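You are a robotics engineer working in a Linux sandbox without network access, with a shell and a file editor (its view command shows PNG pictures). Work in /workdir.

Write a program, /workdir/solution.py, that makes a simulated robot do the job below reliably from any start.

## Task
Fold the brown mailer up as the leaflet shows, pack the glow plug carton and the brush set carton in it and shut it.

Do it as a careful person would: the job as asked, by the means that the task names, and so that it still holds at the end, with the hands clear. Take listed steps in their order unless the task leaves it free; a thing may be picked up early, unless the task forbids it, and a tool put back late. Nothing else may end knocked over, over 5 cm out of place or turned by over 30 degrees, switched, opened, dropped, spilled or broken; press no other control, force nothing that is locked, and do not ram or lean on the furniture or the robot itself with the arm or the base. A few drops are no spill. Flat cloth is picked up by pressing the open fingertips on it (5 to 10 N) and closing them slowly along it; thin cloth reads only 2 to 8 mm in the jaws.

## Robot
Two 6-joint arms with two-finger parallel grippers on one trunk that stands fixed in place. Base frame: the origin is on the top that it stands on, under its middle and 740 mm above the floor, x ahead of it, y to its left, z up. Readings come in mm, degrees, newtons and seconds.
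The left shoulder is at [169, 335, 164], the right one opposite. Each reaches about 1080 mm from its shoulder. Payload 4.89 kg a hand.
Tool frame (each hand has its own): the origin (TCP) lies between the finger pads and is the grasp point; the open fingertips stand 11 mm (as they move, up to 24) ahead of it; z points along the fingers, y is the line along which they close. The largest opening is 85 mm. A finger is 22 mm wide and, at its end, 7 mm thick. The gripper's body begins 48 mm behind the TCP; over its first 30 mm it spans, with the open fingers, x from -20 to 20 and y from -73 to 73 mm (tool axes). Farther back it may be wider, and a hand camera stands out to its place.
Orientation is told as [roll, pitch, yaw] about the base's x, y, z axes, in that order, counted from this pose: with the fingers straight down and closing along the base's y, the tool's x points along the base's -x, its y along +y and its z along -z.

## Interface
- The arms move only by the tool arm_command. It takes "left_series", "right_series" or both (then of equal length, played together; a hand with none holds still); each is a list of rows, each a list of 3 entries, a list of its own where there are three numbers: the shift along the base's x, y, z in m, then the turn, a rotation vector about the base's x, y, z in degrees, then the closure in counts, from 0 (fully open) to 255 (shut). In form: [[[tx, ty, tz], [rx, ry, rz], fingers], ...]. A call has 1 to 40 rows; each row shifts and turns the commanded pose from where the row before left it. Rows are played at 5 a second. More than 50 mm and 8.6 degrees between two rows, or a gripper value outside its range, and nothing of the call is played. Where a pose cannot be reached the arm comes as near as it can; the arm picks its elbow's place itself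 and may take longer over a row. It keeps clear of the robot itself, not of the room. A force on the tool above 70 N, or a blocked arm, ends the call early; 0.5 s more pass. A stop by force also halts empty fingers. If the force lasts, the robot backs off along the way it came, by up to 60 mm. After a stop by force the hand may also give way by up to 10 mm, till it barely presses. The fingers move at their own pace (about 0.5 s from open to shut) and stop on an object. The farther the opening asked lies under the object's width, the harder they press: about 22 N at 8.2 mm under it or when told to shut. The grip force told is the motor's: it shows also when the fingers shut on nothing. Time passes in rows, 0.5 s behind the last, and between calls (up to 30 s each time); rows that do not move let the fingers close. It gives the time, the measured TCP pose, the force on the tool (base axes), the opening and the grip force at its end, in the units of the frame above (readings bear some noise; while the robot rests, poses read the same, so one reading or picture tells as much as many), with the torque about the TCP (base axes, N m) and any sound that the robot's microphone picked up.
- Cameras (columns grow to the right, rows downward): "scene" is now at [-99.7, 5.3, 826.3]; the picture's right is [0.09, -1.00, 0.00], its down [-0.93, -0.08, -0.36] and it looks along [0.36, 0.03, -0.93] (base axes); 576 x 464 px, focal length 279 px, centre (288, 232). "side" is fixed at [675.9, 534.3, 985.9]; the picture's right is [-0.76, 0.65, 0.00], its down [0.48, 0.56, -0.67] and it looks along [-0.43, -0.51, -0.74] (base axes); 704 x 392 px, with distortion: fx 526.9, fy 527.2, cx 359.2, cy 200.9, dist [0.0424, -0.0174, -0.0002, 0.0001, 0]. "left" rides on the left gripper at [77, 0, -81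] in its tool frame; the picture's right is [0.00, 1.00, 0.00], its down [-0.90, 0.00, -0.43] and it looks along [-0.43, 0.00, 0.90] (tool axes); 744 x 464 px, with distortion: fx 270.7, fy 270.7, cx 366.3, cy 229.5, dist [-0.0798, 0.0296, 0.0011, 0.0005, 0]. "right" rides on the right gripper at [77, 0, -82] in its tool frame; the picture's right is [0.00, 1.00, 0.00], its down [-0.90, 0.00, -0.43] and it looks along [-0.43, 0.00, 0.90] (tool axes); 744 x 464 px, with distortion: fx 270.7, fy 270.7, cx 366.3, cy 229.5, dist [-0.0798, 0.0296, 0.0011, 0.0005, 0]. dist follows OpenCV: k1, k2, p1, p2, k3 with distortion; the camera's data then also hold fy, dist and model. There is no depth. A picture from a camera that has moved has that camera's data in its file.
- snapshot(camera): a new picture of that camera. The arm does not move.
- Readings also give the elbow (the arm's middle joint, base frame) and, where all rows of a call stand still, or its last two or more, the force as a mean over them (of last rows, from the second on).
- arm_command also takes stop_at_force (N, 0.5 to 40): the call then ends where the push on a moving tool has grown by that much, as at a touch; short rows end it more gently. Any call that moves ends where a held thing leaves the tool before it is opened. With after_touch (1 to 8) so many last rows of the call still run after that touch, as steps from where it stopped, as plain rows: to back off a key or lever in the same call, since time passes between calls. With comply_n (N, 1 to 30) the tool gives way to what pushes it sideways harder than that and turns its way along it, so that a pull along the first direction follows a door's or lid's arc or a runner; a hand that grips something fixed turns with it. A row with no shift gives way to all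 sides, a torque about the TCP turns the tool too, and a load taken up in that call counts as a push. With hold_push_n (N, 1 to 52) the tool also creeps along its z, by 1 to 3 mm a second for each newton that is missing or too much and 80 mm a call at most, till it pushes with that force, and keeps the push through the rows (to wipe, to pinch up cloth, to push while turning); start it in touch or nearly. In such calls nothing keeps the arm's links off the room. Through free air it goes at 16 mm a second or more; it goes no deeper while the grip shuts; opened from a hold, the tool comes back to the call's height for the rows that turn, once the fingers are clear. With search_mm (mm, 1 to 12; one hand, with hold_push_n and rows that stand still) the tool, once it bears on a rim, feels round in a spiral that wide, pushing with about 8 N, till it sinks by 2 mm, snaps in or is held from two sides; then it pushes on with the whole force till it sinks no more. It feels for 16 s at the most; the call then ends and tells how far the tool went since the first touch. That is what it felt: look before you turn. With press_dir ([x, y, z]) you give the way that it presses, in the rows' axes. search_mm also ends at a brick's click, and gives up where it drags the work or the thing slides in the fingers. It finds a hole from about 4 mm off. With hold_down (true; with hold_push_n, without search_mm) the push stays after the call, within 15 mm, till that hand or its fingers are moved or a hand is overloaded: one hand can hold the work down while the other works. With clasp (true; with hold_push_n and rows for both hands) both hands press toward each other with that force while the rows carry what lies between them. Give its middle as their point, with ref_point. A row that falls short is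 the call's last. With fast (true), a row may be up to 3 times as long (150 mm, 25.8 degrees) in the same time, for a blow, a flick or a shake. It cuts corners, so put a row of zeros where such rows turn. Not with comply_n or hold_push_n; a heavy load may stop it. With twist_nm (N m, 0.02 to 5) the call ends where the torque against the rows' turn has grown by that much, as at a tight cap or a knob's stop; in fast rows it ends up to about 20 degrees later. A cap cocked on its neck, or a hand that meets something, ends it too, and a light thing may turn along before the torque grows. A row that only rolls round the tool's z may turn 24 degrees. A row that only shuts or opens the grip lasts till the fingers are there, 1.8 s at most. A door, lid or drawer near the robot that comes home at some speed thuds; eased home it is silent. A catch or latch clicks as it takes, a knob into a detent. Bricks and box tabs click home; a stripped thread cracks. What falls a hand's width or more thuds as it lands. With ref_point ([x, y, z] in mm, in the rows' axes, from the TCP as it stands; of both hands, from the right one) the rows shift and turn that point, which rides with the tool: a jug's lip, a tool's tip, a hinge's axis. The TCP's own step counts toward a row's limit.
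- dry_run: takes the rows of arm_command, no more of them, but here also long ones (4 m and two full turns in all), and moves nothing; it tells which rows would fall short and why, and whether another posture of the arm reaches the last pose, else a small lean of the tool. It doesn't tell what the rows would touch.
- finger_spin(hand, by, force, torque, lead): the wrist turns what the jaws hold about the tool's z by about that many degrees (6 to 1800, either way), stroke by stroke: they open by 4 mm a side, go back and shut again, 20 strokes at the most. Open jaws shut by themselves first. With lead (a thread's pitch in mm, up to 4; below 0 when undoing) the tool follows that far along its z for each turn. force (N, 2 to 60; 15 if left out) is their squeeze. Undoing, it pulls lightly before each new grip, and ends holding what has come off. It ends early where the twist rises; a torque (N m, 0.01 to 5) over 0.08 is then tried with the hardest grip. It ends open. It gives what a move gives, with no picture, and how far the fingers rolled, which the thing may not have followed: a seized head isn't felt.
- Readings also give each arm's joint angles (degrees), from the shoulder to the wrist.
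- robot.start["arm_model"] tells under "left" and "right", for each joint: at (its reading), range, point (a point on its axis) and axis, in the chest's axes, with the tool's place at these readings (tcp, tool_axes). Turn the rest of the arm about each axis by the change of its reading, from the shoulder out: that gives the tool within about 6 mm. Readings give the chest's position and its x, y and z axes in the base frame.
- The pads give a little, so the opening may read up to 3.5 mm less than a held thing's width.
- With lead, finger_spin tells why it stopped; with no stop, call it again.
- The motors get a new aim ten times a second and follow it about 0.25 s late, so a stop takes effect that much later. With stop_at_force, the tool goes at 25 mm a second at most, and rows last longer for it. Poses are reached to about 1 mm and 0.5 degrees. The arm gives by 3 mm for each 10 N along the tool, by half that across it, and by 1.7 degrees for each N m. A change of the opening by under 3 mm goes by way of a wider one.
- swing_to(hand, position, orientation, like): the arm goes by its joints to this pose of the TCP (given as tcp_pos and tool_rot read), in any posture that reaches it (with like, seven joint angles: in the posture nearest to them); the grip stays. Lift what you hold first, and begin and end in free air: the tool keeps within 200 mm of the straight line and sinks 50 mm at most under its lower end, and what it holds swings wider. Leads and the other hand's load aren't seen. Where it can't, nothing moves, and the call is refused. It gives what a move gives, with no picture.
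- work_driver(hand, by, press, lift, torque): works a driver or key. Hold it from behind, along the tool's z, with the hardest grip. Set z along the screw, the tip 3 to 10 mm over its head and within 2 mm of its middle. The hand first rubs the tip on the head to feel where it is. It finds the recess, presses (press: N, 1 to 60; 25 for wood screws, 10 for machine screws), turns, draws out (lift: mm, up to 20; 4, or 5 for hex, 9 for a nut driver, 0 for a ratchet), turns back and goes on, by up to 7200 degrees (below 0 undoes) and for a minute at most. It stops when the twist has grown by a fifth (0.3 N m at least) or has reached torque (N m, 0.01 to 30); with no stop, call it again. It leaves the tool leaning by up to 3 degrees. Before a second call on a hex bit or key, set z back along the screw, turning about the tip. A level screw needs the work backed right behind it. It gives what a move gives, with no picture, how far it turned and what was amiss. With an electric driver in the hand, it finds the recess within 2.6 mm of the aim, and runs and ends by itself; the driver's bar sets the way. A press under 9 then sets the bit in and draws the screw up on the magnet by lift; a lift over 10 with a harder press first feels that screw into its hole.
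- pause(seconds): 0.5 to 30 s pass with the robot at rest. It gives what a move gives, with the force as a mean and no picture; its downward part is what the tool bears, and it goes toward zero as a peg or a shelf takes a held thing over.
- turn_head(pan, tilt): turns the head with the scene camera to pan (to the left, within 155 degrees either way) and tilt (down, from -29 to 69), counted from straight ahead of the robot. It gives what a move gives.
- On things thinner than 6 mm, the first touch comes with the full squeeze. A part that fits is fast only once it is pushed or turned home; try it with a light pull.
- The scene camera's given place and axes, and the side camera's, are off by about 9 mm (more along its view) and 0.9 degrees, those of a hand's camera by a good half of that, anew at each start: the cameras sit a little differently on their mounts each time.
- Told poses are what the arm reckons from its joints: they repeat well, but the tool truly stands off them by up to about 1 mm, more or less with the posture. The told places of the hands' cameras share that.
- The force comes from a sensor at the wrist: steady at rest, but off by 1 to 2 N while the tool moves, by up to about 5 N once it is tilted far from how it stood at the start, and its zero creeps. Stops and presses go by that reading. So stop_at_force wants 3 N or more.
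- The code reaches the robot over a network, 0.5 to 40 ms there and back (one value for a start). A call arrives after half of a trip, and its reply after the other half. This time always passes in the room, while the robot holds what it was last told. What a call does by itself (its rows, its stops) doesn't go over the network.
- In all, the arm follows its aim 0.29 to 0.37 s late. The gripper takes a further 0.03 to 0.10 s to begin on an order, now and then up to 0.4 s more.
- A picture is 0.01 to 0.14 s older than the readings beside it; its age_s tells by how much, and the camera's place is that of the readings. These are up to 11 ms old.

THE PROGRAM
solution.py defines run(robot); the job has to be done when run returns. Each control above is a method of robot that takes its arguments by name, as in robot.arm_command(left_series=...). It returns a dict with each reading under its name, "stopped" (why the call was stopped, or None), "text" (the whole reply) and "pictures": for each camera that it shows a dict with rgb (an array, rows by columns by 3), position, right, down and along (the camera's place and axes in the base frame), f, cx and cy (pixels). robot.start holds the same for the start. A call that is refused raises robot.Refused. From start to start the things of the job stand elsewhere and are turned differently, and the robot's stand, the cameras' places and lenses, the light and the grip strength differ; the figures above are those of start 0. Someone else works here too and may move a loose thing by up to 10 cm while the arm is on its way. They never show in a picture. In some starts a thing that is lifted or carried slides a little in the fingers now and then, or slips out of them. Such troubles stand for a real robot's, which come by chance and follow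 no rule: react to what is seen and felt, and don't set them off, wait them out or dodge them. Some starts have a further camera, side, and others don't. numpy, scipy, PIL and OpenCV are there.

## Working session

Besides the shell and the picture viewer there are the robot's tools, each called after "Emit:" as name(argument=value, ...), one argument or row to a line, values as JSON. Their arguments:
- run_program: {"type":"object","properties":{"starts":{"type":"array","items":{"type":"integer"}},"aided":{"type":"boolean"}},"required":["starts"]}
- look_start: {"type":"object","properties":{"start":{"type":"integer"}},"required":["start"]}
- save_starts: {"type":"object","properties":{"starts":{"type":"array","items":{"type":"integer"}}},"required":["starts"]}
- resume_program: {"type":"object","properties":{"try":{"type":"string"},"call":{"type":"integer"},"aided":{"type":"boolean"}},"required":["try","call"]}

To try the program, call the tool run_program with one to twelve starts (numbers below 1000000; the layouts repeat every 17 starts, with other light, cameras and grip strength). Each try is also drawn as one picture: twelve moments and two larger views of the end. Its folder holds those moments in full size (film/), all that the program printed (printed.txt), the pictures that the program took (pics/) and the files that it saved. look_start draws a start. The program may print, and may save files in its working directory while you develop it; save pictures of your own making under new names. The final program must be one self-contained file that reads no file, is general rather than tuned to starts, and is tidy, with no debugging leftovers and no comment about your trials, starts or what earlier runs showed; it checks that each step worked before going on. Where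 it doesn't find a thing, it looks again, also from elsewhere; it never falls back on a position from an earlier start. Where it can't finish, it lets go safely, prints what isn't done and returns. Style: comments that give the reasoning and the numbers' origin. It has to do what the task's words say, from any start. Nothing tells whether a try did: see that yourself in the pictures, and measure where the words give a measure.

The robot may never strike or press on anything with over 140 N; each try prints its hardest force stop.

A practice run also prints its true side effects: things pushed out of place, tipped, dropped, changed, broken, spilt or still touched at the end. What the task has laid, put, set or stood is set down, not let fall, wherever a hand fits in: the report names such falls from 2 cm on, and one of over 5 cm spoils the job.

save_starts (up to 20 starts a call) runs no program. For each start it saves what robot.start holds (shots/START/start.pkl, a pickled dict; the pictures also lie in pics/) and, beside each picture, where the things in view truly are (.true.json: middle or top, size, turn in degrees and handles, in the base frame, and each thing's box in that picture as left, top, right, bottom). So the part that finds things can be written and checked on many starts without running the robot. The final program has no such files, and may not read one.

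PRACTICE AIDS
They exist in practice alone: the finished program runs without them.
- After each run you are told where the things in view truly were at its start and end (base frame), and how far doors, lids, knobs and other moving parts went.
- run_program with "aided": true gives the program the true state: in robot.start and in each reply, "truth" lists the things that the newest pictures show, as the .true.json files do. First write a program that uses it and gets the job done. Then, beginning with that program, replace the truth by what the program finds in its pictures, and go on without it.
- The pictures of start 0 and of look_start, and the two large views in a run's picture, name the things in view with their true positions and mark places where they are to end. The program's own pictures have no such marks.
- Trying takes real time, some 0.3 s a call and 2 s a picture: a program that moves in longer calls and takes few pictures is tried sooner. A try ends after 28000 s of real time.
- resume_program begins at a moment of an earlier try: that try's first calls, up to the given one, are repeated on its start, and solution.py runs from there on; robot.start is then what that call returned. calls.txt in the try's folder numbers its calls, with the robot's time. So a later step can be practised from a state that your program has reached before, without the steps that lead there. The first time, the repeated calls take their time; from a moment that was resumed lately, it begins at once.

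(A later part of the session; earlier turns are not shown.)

```bash
cd /workdir; grep -l -i "drag" runs/*/solution.py dev/*.py; grep -n -i "def drag" -A14 dev/lib.py dev/lib_old.py | head -50; for r in 033 034 035; do echo == $r; cat runs/${r}_*/solution.py | cut -c1-220; done; cat dev/search.py | head -50
```

```text
== 033
import sys; sys.path.insert(0,'/workdir/dev')
from lib import *
def run(robot):
    b=Bot(robot); b.snap(); h='right'
    t=Fold(b,'right',(-54,-45),180,65); t.cam=-90; t.off=(0,-7)
    b.go(h,*[t.at(65*cosd(a)+1.5,min(65*sind(a)-12,50)) for a in (30,45,60,75)],v=20)
    def back(): b.go(h,*[t.polar(50,a,4) for a in (125,105,85,60)],v=25); b.snap('side')
    def fwd(a): b.go(h,*[t.polar(50,k,1.5) for k in (80,95,110,125,a)],v=25,show=True); b.snap('side')
    for s in (0,2,4,8,16,30):
        fwd(139); print('dwell',s)
        if s: robot.pause(seconds=s)
        back()
    robot.pause(seconds=20); b.snap('side')
== 034
import time
def run(robot):
    t=time.time()
    for i in range(4):
        robot.arm_command(left_series=[[[0,0,0.001*(1 if k<20 else -1)],[0,0,0],0] for k in range(40)])
    print(round(t%10000),round(time.time()%10000))
import time
def run(robot):
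    t=time.time()
    for i in range(4):
        robot.arm_command(left_series=[[[0,0,0.001*(1 if k<20 else -1)],[0,0,0],0] for k in range(40)])
    print(round(t%10000),round(time.time()%10000))
import time
def run(robot):
    t=time.time()
    for i in range(4):
        robot.arm_command(left_series=[[[0,0,0.001*(1 if k<20 else -1)],[0,0,0],0] for k in range(40)])
    print(round(t%10000),round(time.time()%10000))
import time
def run(robot):
    t=time.time()
    for i in range(4):
        robot.arm_command(left_series=[[[0,0,0.001*(1 if k<20 else -1)],[0,0,0],0] for k in range(40)])
    print(round(t%10000),round(time.time()%10000))
import time
def run(robot):
    t=time.time()
    for i in range(4):
        robot.arm_command(left_series=[[[0,0,0.001*(1 if k<20 else -1)],[0,0,0],0] for k in range(40)])
    print(round(t%10000),round(time.time()%10000))
import time
def run(robot):
    t=time.time()
    for i in range(4):
        robot.arm_command(left_series=[[[0,0,0.001*(1 if k<20 else -1)],[0,0,0],0] for k in range(40)])
    print(round(t%10000),round(time.time()%10000))
== 035
import sys; sys.path.insert(0,'/workdir/dev')
from dbg import *
def run(robot):
    robot=Spy(robot); j=Job(robot); j.look(); H=j.hands
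    f=j.frame.side(-1)
    j.hold('left',flap_hold(f),25)
    j.sweep('right',*front_sweep(f))
    j.sweep('right',*back_sweep(f))
    j.retire('right'); j.let_go('left'); j.look()
    j.slide('right',(-54,-40,42),-90,Frame(235,-50,-35))
    j.retire('right'); j.look(); f=j.frame
    j.hold('right',base_hold(f),25)
    j.sweep('left',*ear_sweep(f,'back ear'))
    j.sweep('left',*ear_sweep(f,'front ear'))
    j.look()
import sys; sys.path.insert(0,'/workdir/dev')
from plan import *
import cv2
from PIL import Image
def vik(h,tcp,R,w):
    m=A(1,-SIDE[h],1); T=tcp*m; tz=R[...,2]*m; tx=R[...,0]*m; N=len(T)
    B=A(60,-420,164)+0*T; W=T-242*tz; d=W-B; r=np.hypot(d[:,0],d[:,1])
    j1=atand(d[:,1],d[:,0])-np.degrees(np.arcsin(np.minimum(1,134/r)))
    hd=lambda a: np.stack([cosd(a),sind(a),0*a],-1); dot=lambda a,b:(a*b).sum(-1)
    u=hd(j1); a=hd(j1+90); v=np.cross(tz,a); v/=np.linalg.norm(v,axis=-1,keepdims=True)
    w2=W-100*v; w1=w2-127*a; x,z=dot(w1-B,u),(w1-B)[:,2]
    j4=np.degrees(np.arccos(np.clip((x*x+z*z-425**2-392**2)/(2*425*392),-1,1)))
    j2=atand(x,z)-atand(392*sind(j4),425+392*cosd(j4))
    j7=atand(dot(np.cross(-v,tx),tz),-dot(v,tx)); E=B+425*(sind(j2)[:,None]*u+cosd(j2)[:,None]*Z); ty=np.cross(tz,tx); hw=max(w,0)/2
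    c=[(B-164*Z,B,70),(B,B+150*a,60),(B+138*a,E+138*a,52),(E,E+150*a,58),(E+7*a,w1,42),(w1-10*a,w2,42),(w2-15*v,W,42),(W-15*tz,T-100*tz,42),
       (T-62*tz-(42+hw/4)*ty,T-62*tz+(42+hw/4)*ty,20),(T-90*tz+77*tx-10*ty,T-90*tz+77*tx+10*ty,20),(T+hw*ty+10*tz,T+(hw+15)*ty-35*tz,13),(T-hw*ty+10*tz,T-(hw+15)*ty-35*tz,13)]
    return j4,j7,(np.stack([k[0]*m for k in c],1),np.stack([k[1]*m for k in c],1),np.array([k[2] for k in c]))
def segap(c1,c2):
    a,b,r=c1; c,d,s=c2; u=(b-a)[:,:,None]; v=(d-c)[:,None]; w=a[:,:,None]-c[:,None]; dot=lambda a,b:(a*b).sum(-1)
    uu,uv,vv,uw,vw=dot(u,u),dot(u,v),dot(v,v),dot(u,w),dot(v,w)
    t=np.clip((uv*vw-vv*uw)/(uu*vv-uv*uv+1e-6),0,1); k=np.clip((uv*t+vw)/vv,0,1); t=np.clip((uv*k-uw)/uu,0,1)
    return (np.linalg.norm(w+t[...,None]*u-k[...,None]*v,axis=-1)-r[:,None]-s).min((1,2))
VM=(CM[None,:,:3],CM[None,:,3:6],CM[:,6])
def field(name,ang,s,W,XY,st=None):
    f=Fr(0,0,ang,s); hp,ws=(st or stages)(f)[name]; O=np.c_[XY,np.zeros(len(XY))]
    K=lambda h,p: vik(h,O+p.tcp,tool(p.cam,p.lean)[None]+0*O[:,:,None],p.w)
    kh=K(OTHER[W],hp); ks=[K(W,p) for p in ws]
    el=np.min([155-k[0] for k in [kh]+ks],0)*5; j7=np.min([170-abs(k[1]) for k in [kh]+ks],0)*3
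    arm=np.min([segap(k[2],kh[2]) for k in ks],0); mast=np.min([segap(k[2],VM) for k in [kh]+ks],0)
    return np.stack([el,j7,arm+5,mast])
if __name__=='__main__':
    xs=np.arange(340,90,-15); ys=np.arange(210,-211,-15); XY=np.stack(np.meshgrid(xs,ys,indexing='ij'),-1).reshape(-1,2)
    names=sys.argv[1].split(','); angs=range(-180,180,15); rows=[]
    for nm in names:
        row=[]
        for a in angs:
            m=np.array([np.min([field(n,a,1,W,XY) for n in nm.split('+')],0).min(0) for W in H]); best=m.max(0).reshape(len(xs),-1); who=m.argmax(0).reshape(best.shape)
            im=np.zeros(best.shape+(3,),np.uint8)+60; g=np.clip(100+best*6,0,255)
            im[...,1]=np.where(best>0,g,60); im[...,0]=np.where((best>0)&(who==1),g,60)
            im=cv2.resize(im,None,fx=5,fy=5,interpolation=0); im[:,0]=im[0]=255; im[:,72]=120; im[32]=120
            cv2.putText(im,f'{nm[:11]} {a}',(3,80),0,0.38,(255,255,255)); row.append(im)
        rows+=[np.hstack(row[:12]),np.hstack(row[12:])]
    Image.fromarray(np.vstack(rows)).save('pics/t.png')
```

```bash
cd /workdir; ls; wc -l src/*.py dev/*.py; cat src/a_geom.py src/b_arm.py
```

```text
dev
pics
runs
shots
solution.py
src
start0
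  145 src/a_geom.py
  161 src/b_arm.py
  131 src/c_moves.py
  128 src/f_job.py
   23 dev/clr.py
   37 dev/dbg.py
   12 dev/dry.py
   70 dev/geo.py
  231 dev/lib.py
  142 dev/lib_old.py
    8 dev/m.py
   67 dev/plan.py
   30 dev/plan_view.py
   43 dev/search.py
   20 dev/vis.py
 1248 total
from collections import namedtuple

import cv2
import numpy as np
from scipy.spatial.transform import Rotation

# ---------------------------------------------------------------- geometry (mm, degrees)

HANDS = ('left', 'right')
OTHER = {'left': 'right', 'right': 'left'}
SIGN = {'left': 1, 'right': -1}
UP = np.array([0., 0., 1.])


def vec(*values):
    return np.array(values, float)


def sind(a):
    return np.sin(np.radians(a))


def cosd(a):
    return np.cos(np.radians(a))


def atand(y, x):
    return np.degrees(np.arctan2(y, x))


def wrap(a):
    return (a + 180) % 360 - 180


def dot(a, b):
    return (a * b).sum(-1)


def norm(a):
    return np.linalg.norm(a, axis=-1)


def heading(a):
    return np.stack([cosd(a), sind(a), np.zeros(np.shape(a))], -1)


def turn(rotvec):
    return Rotation.from_rotvec(rotvec, degrees=True).as_matrix()


def steps(first, last, most):
    """Evenly spaced values from first to last, at most `most` apart."""
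    return np.linspace(first, last, int(np.ceil(abs(last - first) / most)) + 1)


# A hand's pose: the TCP, the azimuth on which its camera stands, its lean from the vertical
# (a level vector, in degrees, towards where the wrist goes) and the opening.
Pose = namedtuple('Pose', 'tcp cam lean w')


def tool_axes(cam, lean):
    return turn(np.cross(UP, lean)) @ np.stack([heading(cam), heading(cam - 90), -UP], 1)


def tip_length(w):
    """How far the fingertips stand ahead of the TCP: they swing on links, 11 open to 24 shut."""
    return np.sqrt(57.15 ** 2 - (w / 2 - 5.6) ** 2) - 33.25


class Frame:
    """A frame on the table. With s = -1 its Y is mirrored, so one recipe serves both sides."""

    def __init__(self, x, y, angle, s=1):
        self.origin, self.angle, self.s = vec(x, y, 0), angle, s
        self.axes = np.stack([heading(angle), s * heading(angle + 90), UP], 1)

    def side(self, s):
        return Frame(*self.origin[:2], self.angle, s)

    def world(self, points):
        return self.origin + np.asarray(points, float) @ self.axes.T

    def local(self, points):
        return (np.asarray(points, float) - self.origin) @ self.axes

    def tip(self, point, cam, w=0, lean=(0, 0), off=(0, 0)):
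        """The pose with the fingertips' middle, or the spot `off` from it (tool x, y), at point."""
        cam, lean = self.angle + self.s * cam, self.axes @ vec(*lean, 0)
        spot = vec(off[0], self.s * off[1], tip_length(w))
        return Pose(self.world(point) - tool_axes(cam, lean) @ spot, cam, lean, w)


def withdrawn(pose, by):
    """The pose drawn back along the fingers."""
    return pose._replace(tcp=pose.tcp - by * tool_axes(pose.cam, pose.lean)[:, 2])


def raised(pose, by):
    return pose._replace(tcp=pose.tcp + by * UP)


# ---------------------------------------------------------------- the mailer
# The blank as measured in pictures of it. Origin: middle of the base, X towards the lid.

CARD = 3.0
Panel = namedtuple('Panel', 'parent hinge azimuth outline')


def make_panels():
    def whole(half):
        return half + [(x, -y) for x, y in half[::-1]]

    panels = {
        'base': Panel(None, None, None, whole([(-54, 90.5), (54, 90.5)])),
        'front': Panel('base', (-54, 0), 180, whole([(-119, 87), (-54, 87)])),
        'back': Panel('base', (54, 0), 0, whole([(54, 87), (119, 87)])),
        'lid': Panel('back', (119, 0), 0, whole([(119, 80), (224, 80)])),
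        'tuck': Panel('lid', (224, 0), 0, whole([(224, 74.5), (270, 74.5), (282, 60)]))}
    ear = [(57.5, 87), (116.5, 87), (115, 113), (101, 137.5), (57.5, 137.5)]
    wing = [(122, 80), (125, 95), (136, 114), (165, 135), (198, 135), (217, 80)]
    for s in (1, -1):
        for name, parent, outline in (
                ('front ear', 'front', [(-x, y) for x, y in ear]),
                ('back ear', 'back', ear),
                ('wing', 'lid', wing),
                ('outer', 'base', [(-55.5, 90.5), (55.5, 90.5), (55.5, 155.5), (-55.5, 155.5)]),
                ('top', ('outer', s), [(-55.5, 155.5), (55.5, 155.5), (51.5, 162), (-51.5, 162)]),
                ('inner', ('top', s), [(-51.5, 162), (51.5, 162), (49, 226), (-49, 226)])):
            panels[name, s] = Panel(parent, (0, s * outline[0][1]), s * 90, [(x, s * y) for x, y in outline])
    return panels


PANELS = make_panels()


def placed(folds):
    """Each panel's rotation and shift in the mailer's frame, for these fold angles."""
    places = {'base': (np.eye(3), np.zeros(3))}
    for name, panel in PANELS.items():
        if panel.parent:
            fold = turn(np.cross(heading(panel.azimuth), UP) * folds.get(name, 0))
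            hinge = vec(*panel.hinge, CARD / 2)
            rotation, shift = places[panel.parent]
            places[name] = rotation @ fold, rotation @ (hinge - fold @ hinge) + shift
    return places
# ---------------------------------------------------------------- the arms' reach
# Link lengths as robot.start['arm_model'] gives them; the radii wrap the links.

ARM_BASE = vec(60, -420, 164)
LINK_RADII = vec(70, 60, 52, 58, 42, 42, 42, 42, 20, 20, 13, 13)
MAST = (np.array([[(0, 0, 0), (-60, 0, 85), (-10, 0, 100)]], float),
        np.array([[(0, 0, 50), (25, 0, 85), (-100, 0, 800)]], float), vec(45, 30, 22))
Posture = namedtuple('Posture', 'pan elbow roll links')


def posture(hand, pose, shifts=np.zeros((1, 3))):
    """The arm's elbow-up posture for the pose under each of the shifts, its links as capsules."""
    mirror = vec(1, -SIGN[hand], 1)
    axes = tool_axes(pose.cam, pose.lean)
    tx, tz = axes[:, 0] * mirror, axes[:, 2] * mirror
    tcp = (pose.tcp + shifts) * mirror
    base, flange = ARM_BASE + 0 * tcp, tcp - 242 * tz
    d = flange - base
    pan = atand(d[:, 1], d[:, 0]) - np.degrees(np.arcsin(np.minimum(1, 134 / norm(d[:, :2]))))
    out, across = heading(pan), heading(pan + 90)
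    link = np.cross(tz, across)
    link /= norm(link)[:, None]
    wrist2 = flange - 100 * link
    wrist1 = wrist2 - 127 * across
    x, z = dot(wrist1 - base, out), (wrist1 - base)[:, 2]
    bend = np.degrees(np.arccos(np.clip((x * x + z * z - 425 ** 2 - 392 ** 2) / (2 * 425 * 392), -1, 1)))
    rise = (atand(x, z) - atand(392 * sind(bend), 425 + 392 * cosd(bend)))[:, None]
    elbow = base + 425 * (sind(rise) * out + cosd(rise) * UP)
    ty, half = np.cross(tz, tx), pose.w / 2
    knuckles, camera = tcp - 62 * tz, tcp - 90 * tz + 77 * tx
    ends = [(base - 164 * UP, base), (base, base + 150 * across),
            (base + 138 * across, elbow + 138 * across), (elbow, elbow + 150 * across),
            (elbow + 7 * across, wrist1), (wrist1 - 10 * across, wrist2),
            (wrist2 - 15 * link, flange), (flange - 15 * tz, tcp - 100 * tz),
            (knuckles - (42 + half / 4) * ty, knuckles + (42 + half / 4) * ty),
            (camera - 10 * ty, camera + 10 * ty),
            (tcp + half * ty + 10 * tz, tcp + (half + 15) * ty - 35 * tz),
            (tcp - half * ty + 10 * tz, tcp - (half + 15) * ty - 35 * tz)]
    first, last = (np.stack(end, 1) * mirror for end in zip(*ends))
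    roll = atand(dot(np.cross(tx, link), tz), -dot(link, tx))
    return Posture(-SIGN[hand] * pan, bend, roll, (first, last, LINK_RADII))


def gap(one, other):
    """The least distance between two sets of capsules."""
    u, v = (one[1] - one[0])[:, :, None], (other[1] - other[0])[:, None]
    w = one[0][:, :, None] - other[0][:, None]
    uu, uv, vv, uw, vw = dot(u, u), dot(u, v), dot(v, v), dot(u, w), dot(v, w)
    t = np.clip((uv * vw - vv * uw) / (uu * vv - uv * uv + 1e-6), 0, 1)
    k = np.clip((uv * t + vw) / vv, 0, 1)
    t = np.clip((uv * k - uw) / uu, 0, 1)
    return (norm(w + t[..., None] * u - k[..., None] * v) - one[2][:, None] - other[2]).min((1, 2))


# ---------------------------------------------------------------- moving the hands

class Trouble(Exception):
    """A step did not go as meant."""


def blend(a, b, t):
    return Pose(*[p + (q - p) * t for p, q in zip(a[:3], b[:3])], b.w)


def unwound(hand, pose):
    """The wrist cannot roll the camera through the way the arm points: count it from there."""
    pan = posture(hand, pose).pan[0]
    return pose._replace(cam=pan + (pose.cam - pan) % 360)


def sampled(hand, way, step, swing):
    """The poses along a way, no more than step mm and swing degrees apart."""
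    way = [unwound(hand, pose) for pose in way]
    path = []
    for a, b in zip(way, way[1:]):
        turned = np.hypot(b.cam - a.cam, norm(b.lean - a.lean))
        count = int(max(1, np.ceil(max(norm(b.tcp - a.tcp) / step, turned / swing) - 1e-6)))
        path += [blend(a, b, i / count) for i in range(1, count + 1)]
    return path


class Hands:
    def __init__(self, robot):
        self.robot, self.reading = robot, robot.start
        self.heard = ''
        self.opening = {h: 0 if self.reading[h + '_finger_force'] > 5 else self.width(h) for h in HANDS}
        self.aim = {h: self.pose(h) for h in HANDS}

    def width(self, hand):
        return self.reading[hand + '_gripper_width']

    def force(self, hand):
        return vec(*self.reading[hand + '_force'])

    def axes(self, hand):
        told = Rotation.from_euler('xyz', self.reading[hand + '_tool_rot'], degrees=True)
        return told.as_matrix() @ np.diag([-1., 1, -1])

    def pose(self, hand):
        axes = self.axes(hand)
        back = -axes[:, 2]
        level = vec(back[0], back[1], 0)
        lean = level * atand(norm(level), back[2]) / max(norm(level), 1e-9)
        camera = turn(-np.cross(UP, lean)) @ axes[:, 0]
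        return Pose(vec(*self.reading[hand + '_tcp_pos']), atand(camera[1], camera[0]), lean, self.opening[hand])

    def fingertips(self, hand):
        return self.pose(hand).tcp + tip_length(self.width(hand)) * self.axes(hand)[:, 2]

    def play(self, hand, path, **options):
        """One call through these poses. Rows count from the last aim, from which a loaded arm gives way."""
        last = self.aim[hand]
        rows = []
        for pose in path:
            change = tool_axes(pose.cam, pose.lean) @ tool_axes(last.cam, last.lean).T
            rows.append([((pose.tcp - last.tcp) / 1000).tolist(),
                         Rotation.from_matrix(change).as_rotvec(degrees=True).tolist(),
                         int(round(255 * (1 - pose.w / 85.2)))])
            last = pose
        self.reading = self.robot.arm_command(**{hand + '_series': rows}, **options)
        self.heard += self.reading['text']
        self.opening[hand] = last.w
        self.aim[hand] = last
        stopped = self.reading['stopped']
        if stopped or 'measured one' in self.reading['text']:
            # Both arms now count from where they stand, so a hand that was pressing must press anew.
            pressed, self.aim = self.aim[OTHER[hand]], {h: self.pose(h) for h in HANDS}
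            if norm(pressed.tcp - self.aim[OTHER[hand]].tcp) > 2.5:
                self.play(OTHER[hand], [pressed])
        return stopped

    def move(self, hand, *way, step=45, swing=8.2):
        """Go through the poses. A call also ends when something comes off the fingers: then go on."""
        path = sampled(hand, [self.aim[hand], *way], step, swing)
        for _ in range(8):
            part, path = path[:40], path[40:]
            stopped = self.play(hand, part)
            if stopped:
                if 'left the tool' not in stopped:
                    raise Trouble(f'the {hand} arm was stopped: {stopped}')
                here = self.pose(hand)
                nearest = int(np.argmin([norm(pose.tcp - here.tcp) for pose in part]))
                path = sampled(hand, [here, part[nearest]], step, swing) + part[nearest + 1:] + path
            if not path:
                return
        raise Trouble(f'the {hand} arm keeps stopping')

    def feel(self, hand, pose, force):
        """Go slowly towards the pose; True if the hand touched something on the way."""
        path = sampled(hand, [self.aim[hand], pose], 5, 8.2)
        return bool(self.play(hand, path, stop_at_force=force))

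    def grip(self, hand, w):
        self.move(hand, self.aim[hand]._replace(w=w))

    def settle(self, hand):
        """For a hand in free air: count from where it is, which takes out any lasting lag."""
        self.aim[hand] = self.pose(hand)

    def wait(self, seconds):
        self.reading = self.robot.pause(seconds=seconds)
```

```bash
cd /workdir; cat src/c_moves.py src/f_job.py; cat dev/dbg.py; cat solution.py
```

```text
# ---------------------------------------------------------------- the hand movements of each fold
# All are given in the mailer's frame, with the working hand on its +Y side.

# A crease springs back to 0.6 of the angle at which it was held for some seconds, so each is
# held at about 146 degrees to stand square afterwards.
DWELL = 6
STANDING = {'front': 87, 'back': 87, 'tuck': 80}


def against(f, panel, folds, point, cam, lean=(0, 0)):
    """The shut fingertips (22 x 14 mm) laid against the outside of a panel, at this flat point."""
    rotation, shift = placed(folds)[panel]
    outward = -rotation[:, 2]
    along = outward @ tool_axes(cam, vec(*lean, 0))
    reach = 11 * abs(along[0]) + 7 * abs(along[1]) + 12 * max(0, along[2])
    return f.tip(rotation @ vec(*point, 0) + shift + reach * outward, cam, 0, lean)


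def base_hold(f):
    """On the base, away from the side that is worked on, leaning clear of the tuck overhead."""
    return f.tip((-21, -39, CARD), 180, 0, (-7, -3))


def flap_hold(f):
    """On the far side flap, beyond the ears, so that a wall can lie over the base."""
    return f.tip((0, -200, CARD), -90, 70)


def front_sweep(f, cam=90):
    def at(a):
        return against(f, 'front', {'front': a}, (-54 - 50, 45), cam)
    start = f.tip((-136, 45, 8), cam)
    there = [raised(start, 90), start] + [at(a) for a in steps(30, 151, 10)]
    return there, [at(a) for a in (135, 115, 95, 75)] + [raised(at(70), 60)]


def back_sweep(f, cam=90):
    def at(a, r):
        return against(f, 'back', {'back': a}, (54 + r, 40), cam)
    start = f.tip((245, 40, 55), cam)
    there = [raised(start, 150), start] + [at(a, 156) for a in steps(30, 128, 8)]
    there += [at(128, 100), at(130, 50), at(140, 50), at(151, 50)]
    return there, [at(140, 50), at(128, 50), at(126, 156)] + [at(a, 156) for a in steps(118, 78, 8)] + [raised(at(76, 156), 60)]


def ear_sweep(f, ear):
    x, lean = (82, (-18, 42)) if ear == 'back ear' else (-80, (-8, 25))

    def at(a):
        return against(f, (ear, 1), {**STANDING, (ear, 1): a}, (x, 127), 180, lean)
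    start = f.tip((np.sign(x) * 92, 150, 28), 180, 0, lean)
    there = [withdrawn(start, 70), start] + [at(a) for a in steps(-25, 153, 12)]
    return there, [at(a) for a in (135, 115, 95, 75)] + [withdrawn(at(70), 70)]


def clamp_pose(f, z=CARD, w=0, tilt=0):
    """Pinching the front wall down at its foot; tilt rocks the mailer about its far side."""
    arm = vec(0, 40.5, z)
    return f.tip(vec(-54, -90.5, 0) + turn(vec(tilt, 0, 0)) @ arm, -90, w, (0, -tilt))


def roll_way(f):
    """One finger raises the side flap, tips it over the ears and draws it down inside, the other
    backing the wall. It keeps its place on the card: dragged inwards, a fingertip folds up."""
    def at(y, z, w=30, lean=20, back=7):
        return f.tip((-20, y, z), 180, w, (-6, lean), off=(0, -w / 2 - back))

    def about(y, z, a, r):
        """The spot r from the hinge (y, z) on the outside of card that stands at angle a."""
        return y + r * cosd(a) + 1.5 * sind(a), z + r * sind(a) - 1.5 * cosd(a)
    enter = [at(245, 110, 0), at(245, 13, 0), at(219, 13, 0)]
    rise = [at(83 + 136 * cosd(a), 136 * sind(a) - 20, 0 if a < 35 else 30) for a in steps(16, 65, 7)]
    rise += [at(*about(90.5, 1.5, a, r)) for a, r in ((72, 108), (80, 103), (88, 100))]
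    tip = [at(*about(90.5, 66.5, a, 34), 30, 29 - a / 10) for a in steps(100, 160, 15)]
    tip += [at(*about(84, 67, a, 20.5), w, lean, 0)
            for a, w, lean in ((170, 30, 12), (185, 30, 12), (200, 30, 11), (215, 30, 9), (232, 30, 6))]
    home = [lock_pose(f, 42, 30, 10, 81), lock_pose(f, 34, 34, 22, 80), lock_pose(f, 26, 34, 35, 80)]
    home += [lock_pose(f, z, w, 35, y) for z, w, y in ((26, 27, 83), (27.5, 20, 85), (29, 13, 86.5), (31, 0, 87.3))]
    return enter, rise, tip, home


def lock_pose(f, z, w, lean=35, y=87.3):
    """Astride the side wall, leaning so far that the palm meets its top before the fingertips meet the base."""
    return f.tip((-21 + 1.5 * lean, y, z), 180, w, (-lean, 0))


def edge_pose(f, panel, y, cam, u, a=0, lean=0):
    """The side of the shut fingertips at u from the hinge of a panel's free edge that stands at angle a."""
    hinge, azimuth = {'front': ((-54, y), 180), 'tuck': ((224, y), 0), 'inner': ((y, 155.5), 90)}[panel]
    out = heading(azimuth)
    point = vec(*hinge, CARD / 2) + (u * cosd(a) + 1.8 * sind(a)) * out + (u * sind(a) - 1.8 * cosd(a)) * UP
    return f.tip(point, cam, 0, lean * out[:2], off=(-11 * np.sign(cosd(cam - azimuth)), 0))


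EDGE = {'front': 65, 'tuck': 58, 'inner': 70.5}


def nudge_way(f):
    """A fingertip behind the wing rocks the back wall forward: it then settles at its most upright."""
    return [f.tip((x, 108, z), 180) for x, z in ((105, 215), (105, 135), (56, 135), (100, 135), (100, 215))]


ERECT = {**STANDING, 'front': 90, **{(name, s): 90 for name in ('front ear', 'back ear', 'outer', 'top', 'inner') for s in (1, -1)}}


def wing_sweep(f, lean=(-32, 35)):
    def at(a):
        return against(f, ('wing', 1), {**ERECT, ('wing', 1): a}, (164, 122), 180, lean)
    start = f.tip((88, 130, 112), 180, 0, lean)
    there = [withdrawn(start, 90), start] + [at(a) for a in steps(-20, 156, 12)]
    return there, [at(a) for a in (135, 115, 95, 75)] + [withdrawn(at(70), 70)]


def fork_pose(f, lid, tuck, w=38, hinge=(53, 66.5)):
    """Fingers astride the lid's front corner: one sets the lid's angle, one the tuck's."""
    lean = np.interp(lid, (0, 55, 80), (24, -8, 0))
    corner = vec(*hinge) + 105 * vec(-sind(lid), cosd(lid))
    normals = np.array([(cosd(a), sind(a)) for a in (lid, lid + tuck)])
    across = normals @ vec(cosd(lean), -sind(lean))
    x, z = np.linalg.solve(normals, normals @ corner + CARD / 2 - across * vec(w, -w) / 2)
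    return f.tip((x, 0, z), 90, w, (lean, 0))


def clamp_way(f):
    """In from the front, where the knuckles pass the tuck."""
    return [f.tip((-90, -50, 130), -90, 32), f.tip((-75, -50, 82), -90, 32), clamp_pose(f, 76, 32), clamp_pose(f, 8, 32)]


def rim_hold(f):
    """On the outer half of the far side wall's top, outside the wing's path."""
    return f.tip((5, -92, 68), -90, 0, (0, -15), off=(-3, 0))
class Job:
    def __init__(self, robot):
        self.robot, self.hands = robot, Hands(robot)
        self.frame = None

    def look(self):
        self.robot.snapshot(camera='scene')
        self.frame = self.robot.f

    def rest_pose(self, hand):
        return Pose(vec(300, SIGN[hand] * 300, 280), SIGN[hand] * 90, np.zeros(3), 0)

    def travel(self, hand, pose, height=250):
        self.hands.settle(hand)
        here = self.hands.pose(hand)
        self.hands.move(hand, *[p._replace(tcp=vec(*p.tcp[:2], max(p.tcp[2], height))) for p in (here, pose)], pose)

    def retire(self, hand):
        self.travel(hand, self.rest_pose(hand))

    def hold(self, hand, pose, force):
        self.travel(hand, withdrawn(pose, 200))
        self.hands.move(hand, withdrawn(pose, 15), withdrawn(pose, 4), raised(pose, -force / 3))

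    def let_go(self, hand):
        self.hands.move(hand, withdrawn(self.hands.pose(hand), 200))
        self.retire(hand)

    def sweep(self, hand, there, back):
        self.travel(hand, there[0])
        self.hands.move(hand, there[1])
        self.hands.move(hand, *there[2:], step=25)
        self.hands.wait(DWELL)
        self.look()
        self.hands.move(hand, *back, step=30)
        self.look()

    def slide(self, hand, point, cam, goal):
        f, hands = self.frame, self.hands
        over = f.tip(point, cam, 40)
        self.travel(hand, raised(over, 60))
        hands.move(hand, over, step=30)
        hands.grip(hand, 0)
        turned = wrap(goal.angle - f.angle)
        frames = [Frame(*(f.origin + (goal.origin - f.origin) * t)[:2], f.angle + turned * t) for t in steps(0, 1, 0.125)]
        hands.move(hand, *[g.tip(point, cam) for g in frames], step=25, swing=6)
        hands.grip(hand, 40)
        hands.move(hand, raised(hands.pose(hand), 60))
        self.frame = goal

    def lift_edge(self, hand, f, panel, y, cam, top, tilt):
        hands, length = self.hands, EDGE[panel]

        def at(u, a=0):
            return edge_pose(f, panel, y, cam, u, a, tilt * a / top)
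        outward = at(1).tcp - at(0).tcp
        self.travel(hand, raised(at(length + 8), 100))
        hands.move(hand, raised(at(length + 8), 12))
        free = hands.force(hand)
        hands.move(hand, at(length + 8), step=6)
        if (hands.force(hand) - free)[2] > 7:
            raise Trouble(f'the fingers came down on the {panel} instead of beside it')
        u = length - 3.5
        for _ in range(6):
            hands.move(hand, at(u), step=5)
            push = (hands.force(hand) - free) @ outward
            if push > 12:
                break
            u -= min((14.5 - push) / 2.8, 3)
        else:
            raise Trouble(f'the edge of the {panel} was not felt')
        u += (push - 15) / 2.8
        hands.move(hand, *[at(u - 1.5 * a / top, 0.96 * a) for a in (3, 7, 12, 18, *steps(25, top, 7.5))])
        if norm(hands.force(hand) - free) < 1.5:
            raise Trouble(f'the {panel} slipped off the fingers')
        hands.move(hand, at(u + 12, top), at(u + 30, top))

    def clamp(self, hand, s, goal):
        f, hands = self.frame.side(s), self.hands
        way = clamp_way(f)
        self.travel(hand, way[0])
        hands.move(hand, *way[1:], step=25)
        hands.grip(hand, 0)
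        turned = wrap(goal.angle - f.angle)
        frames = [Frame(*(f.origin + (goal.origin - f.origin) * t)[:2], f.angle + turned * t, s) for t in steps(0, 1, 0.125)]
        hands.move(hand, *[clamp_pose(g, 8) for g in frames], step=25, swing=6)
        self.frame = goal

    def close_side(self, hand, s):
        hands, holder, f = self.hands, OTHER[hand], self.frame.side(s)
        hands.move(holder, clamp_pose(f, -2), step=4)
        for ear in ('back ear', 'front ear'):
            self.sweep(hand, *ear_sweep(f, ear))
        self.roll(hand, s)

    def roll(self, hand, s):
        hands, holder, f = self.hands, OTHER[hand], self.frame.side(s)
        enter, rise, tip, home = roll_way(f)
        hands.move(holder, clamp_pose(f, 8), clamp_pose(f, 8, 0, 8), step=4, swing=2)
        self.look()
        self.travel(hand, enter[0])
        hands.move(hand, *enter[1:], step=20)
        hands.move(holder, clamp_pose(f, 8), clamp_pose(f, -4), step=4, swing=2)
        self.look()
        hands.move(hand, *rise, step=20)
        self.look()
        for part in (tip[:4], tip[4:7], tip[7:]):
            hands.move(hand, *part, step=10)
            self.look()
        hands.heard = ''
        hands.move(hand, *home[:3], step=10, swing=5)
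        self.look()
        hands.move(hand, *home[3:], step=1.5)
        self.look()
        hands.move(hand, lock_pose(f, 12, 0), step=4)
        self.look()
        hands.move(hand, lock_pose(f, 6, 0), step=2)
        self.look()
        hands.move(hand, lock_pose(f, 1, 0), step=2)
        self.look()
        print('clicks', hands.heard.count('click'))
        hands.move(hand, lock_pose(f, 16, 0), lock_pose(f, 16, 30), lock_pose(f, 45, 30, 15), lock_pose(f, 100, 30, 6))
        self.look()

    def unclamp(self, hand, s):
        f = self.frame.side(s)
        self.hands.move(hand, clamp_pose(f, 8), *clamp_way(f)[::-1], step=25)
        self.retire(hand)
"""development harness: loads src/*.py into one namespace and adds logging / truth"""
import glob,re,time
for _f in sorted(glob.glob('/workdir/src/*.py')): exec(compile(open(_f).read(),_f,'exec'))
np.set_printoptions(precision=1,suppress=True,linewidth=200)
TN={'front wall':'front','back wall':'back','lid':'lid','tuck flap':'tuck'}
for _n,_s in (('left',1),('right',-1)):
    for _a,_b in (('front ear','front ear'),('back ear','back ear'),('lid wing','wing'),('outer wall','outer'),('wall top','top'),('inner wall','inner')): TN[_n+' '+_a]=(_b,_s)
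def short(n): return n if isinstance(n,str) else ''.join(w[0] for w in n[0].split())+'+-'[n[1]<0]
def extra(text): return ' | '.join(l for l in text.split('\n') if not l.startswith(('time','left_','right_','chest','head pan','left joint','right joint','truth','stops so')))[:170]
class Spy:
    def __init__(s,robot):
        s.robot=robot; s.start=robot.start; s.Refused=robot.Refused; s.n=0; s.log=open('log.txt','w'); s.truth={}; s.f=Frame(0,0,0); s.folds={}; s.take(robot.start); s.show=False; s.hands=None
    def take(s,r):
        s.new={}
        for t in r.get('truth',[]) or []:
            n=t['name'].replace('brown mailer ',''); s.truth[n]=t
            if n in TN: s.folds[TN[n]]=s.new[TN[n]]=t['now']
            if n=='brown mailer': s.f=Frame(*t['centre'][:2],t['yaw']+90); s.new['pose']=t
    def say(s,line,show=False):
        print(line,file=s.log,flush=True)
        if show or s.show: print(line)
    def arm_command(s,**kw):
        r=s.robot.arm_command(**kw); s.n+=1; ex=extra(r['text']).replace('; the commanded pose is now the measured one','')
        for h in HANDS:
            if h+'_series' in kw:
                H=Hands.__new__(Hands); H.reading=r; H.opening={h:0}; F=s.f.side(1)
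                s.say(f"#{s.n} {r['time']:.0f}s {h[0]}{len(kw[h+'_series'])} tip{F.local(H.fingertips(h))} F{H.force(h)@F.axes} w{H.width(h)} oF{H.force(OTHER[h])@F.axes} el{r[h+'_joint angles'][3]:.0f} j7 {r[h+'_joint angles'][6]:.0f} {ex}",bool(ex) and 'left the tool' not in ex and 'as much as was asked' not in ex)
        return r
    def snapshot(s,camera):
        r=s.robot.snapshot(camera=camera); s.n+=1; s.take(r); t=s.new.pop('pose',None)
        s.say(f"#{s.n} {camera} "+' '.join(f'{short(k)}={v:.0f}' for k,v in s.new.items() if abs(v)>1.5)+(f" at{t['centre']} {t['yaw']+90:.0f} tilt{t['tilt']}" if t else ''),s.loud)
        return r
    loud=True
    def __getattr__(s,name):
        def call(**kw):
            r=getattr(s.robot,name)(**kw); s.n+=name!='dry_run'; s.say(f'#{s.n} {name} {kw}'); return r
        return call
import sys; sys.path.insert(0,'/workdir/dev')
from dbg import *
def run(robot):
    robot=Spy(robot); j=Job(robot); j.look(); H=j.hands
    robot.show=True
    f=j.frame; H.aim['right']=raised(H.pose('right'),-5); H.opening['left']=38; H.settle('left')
    for x,z in ((-35,76),(-37,71),(-39,67),(-41,64),(-42,61)):
        H.move('left',f.tip((x,0,z),90,38,(6,0)),step=3); j.look()
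    H.wait(10); j.look(); H.move('left',f.tip((-42,0,150),90,38),step=10); j.look(); H.wait(10); j.look()
```

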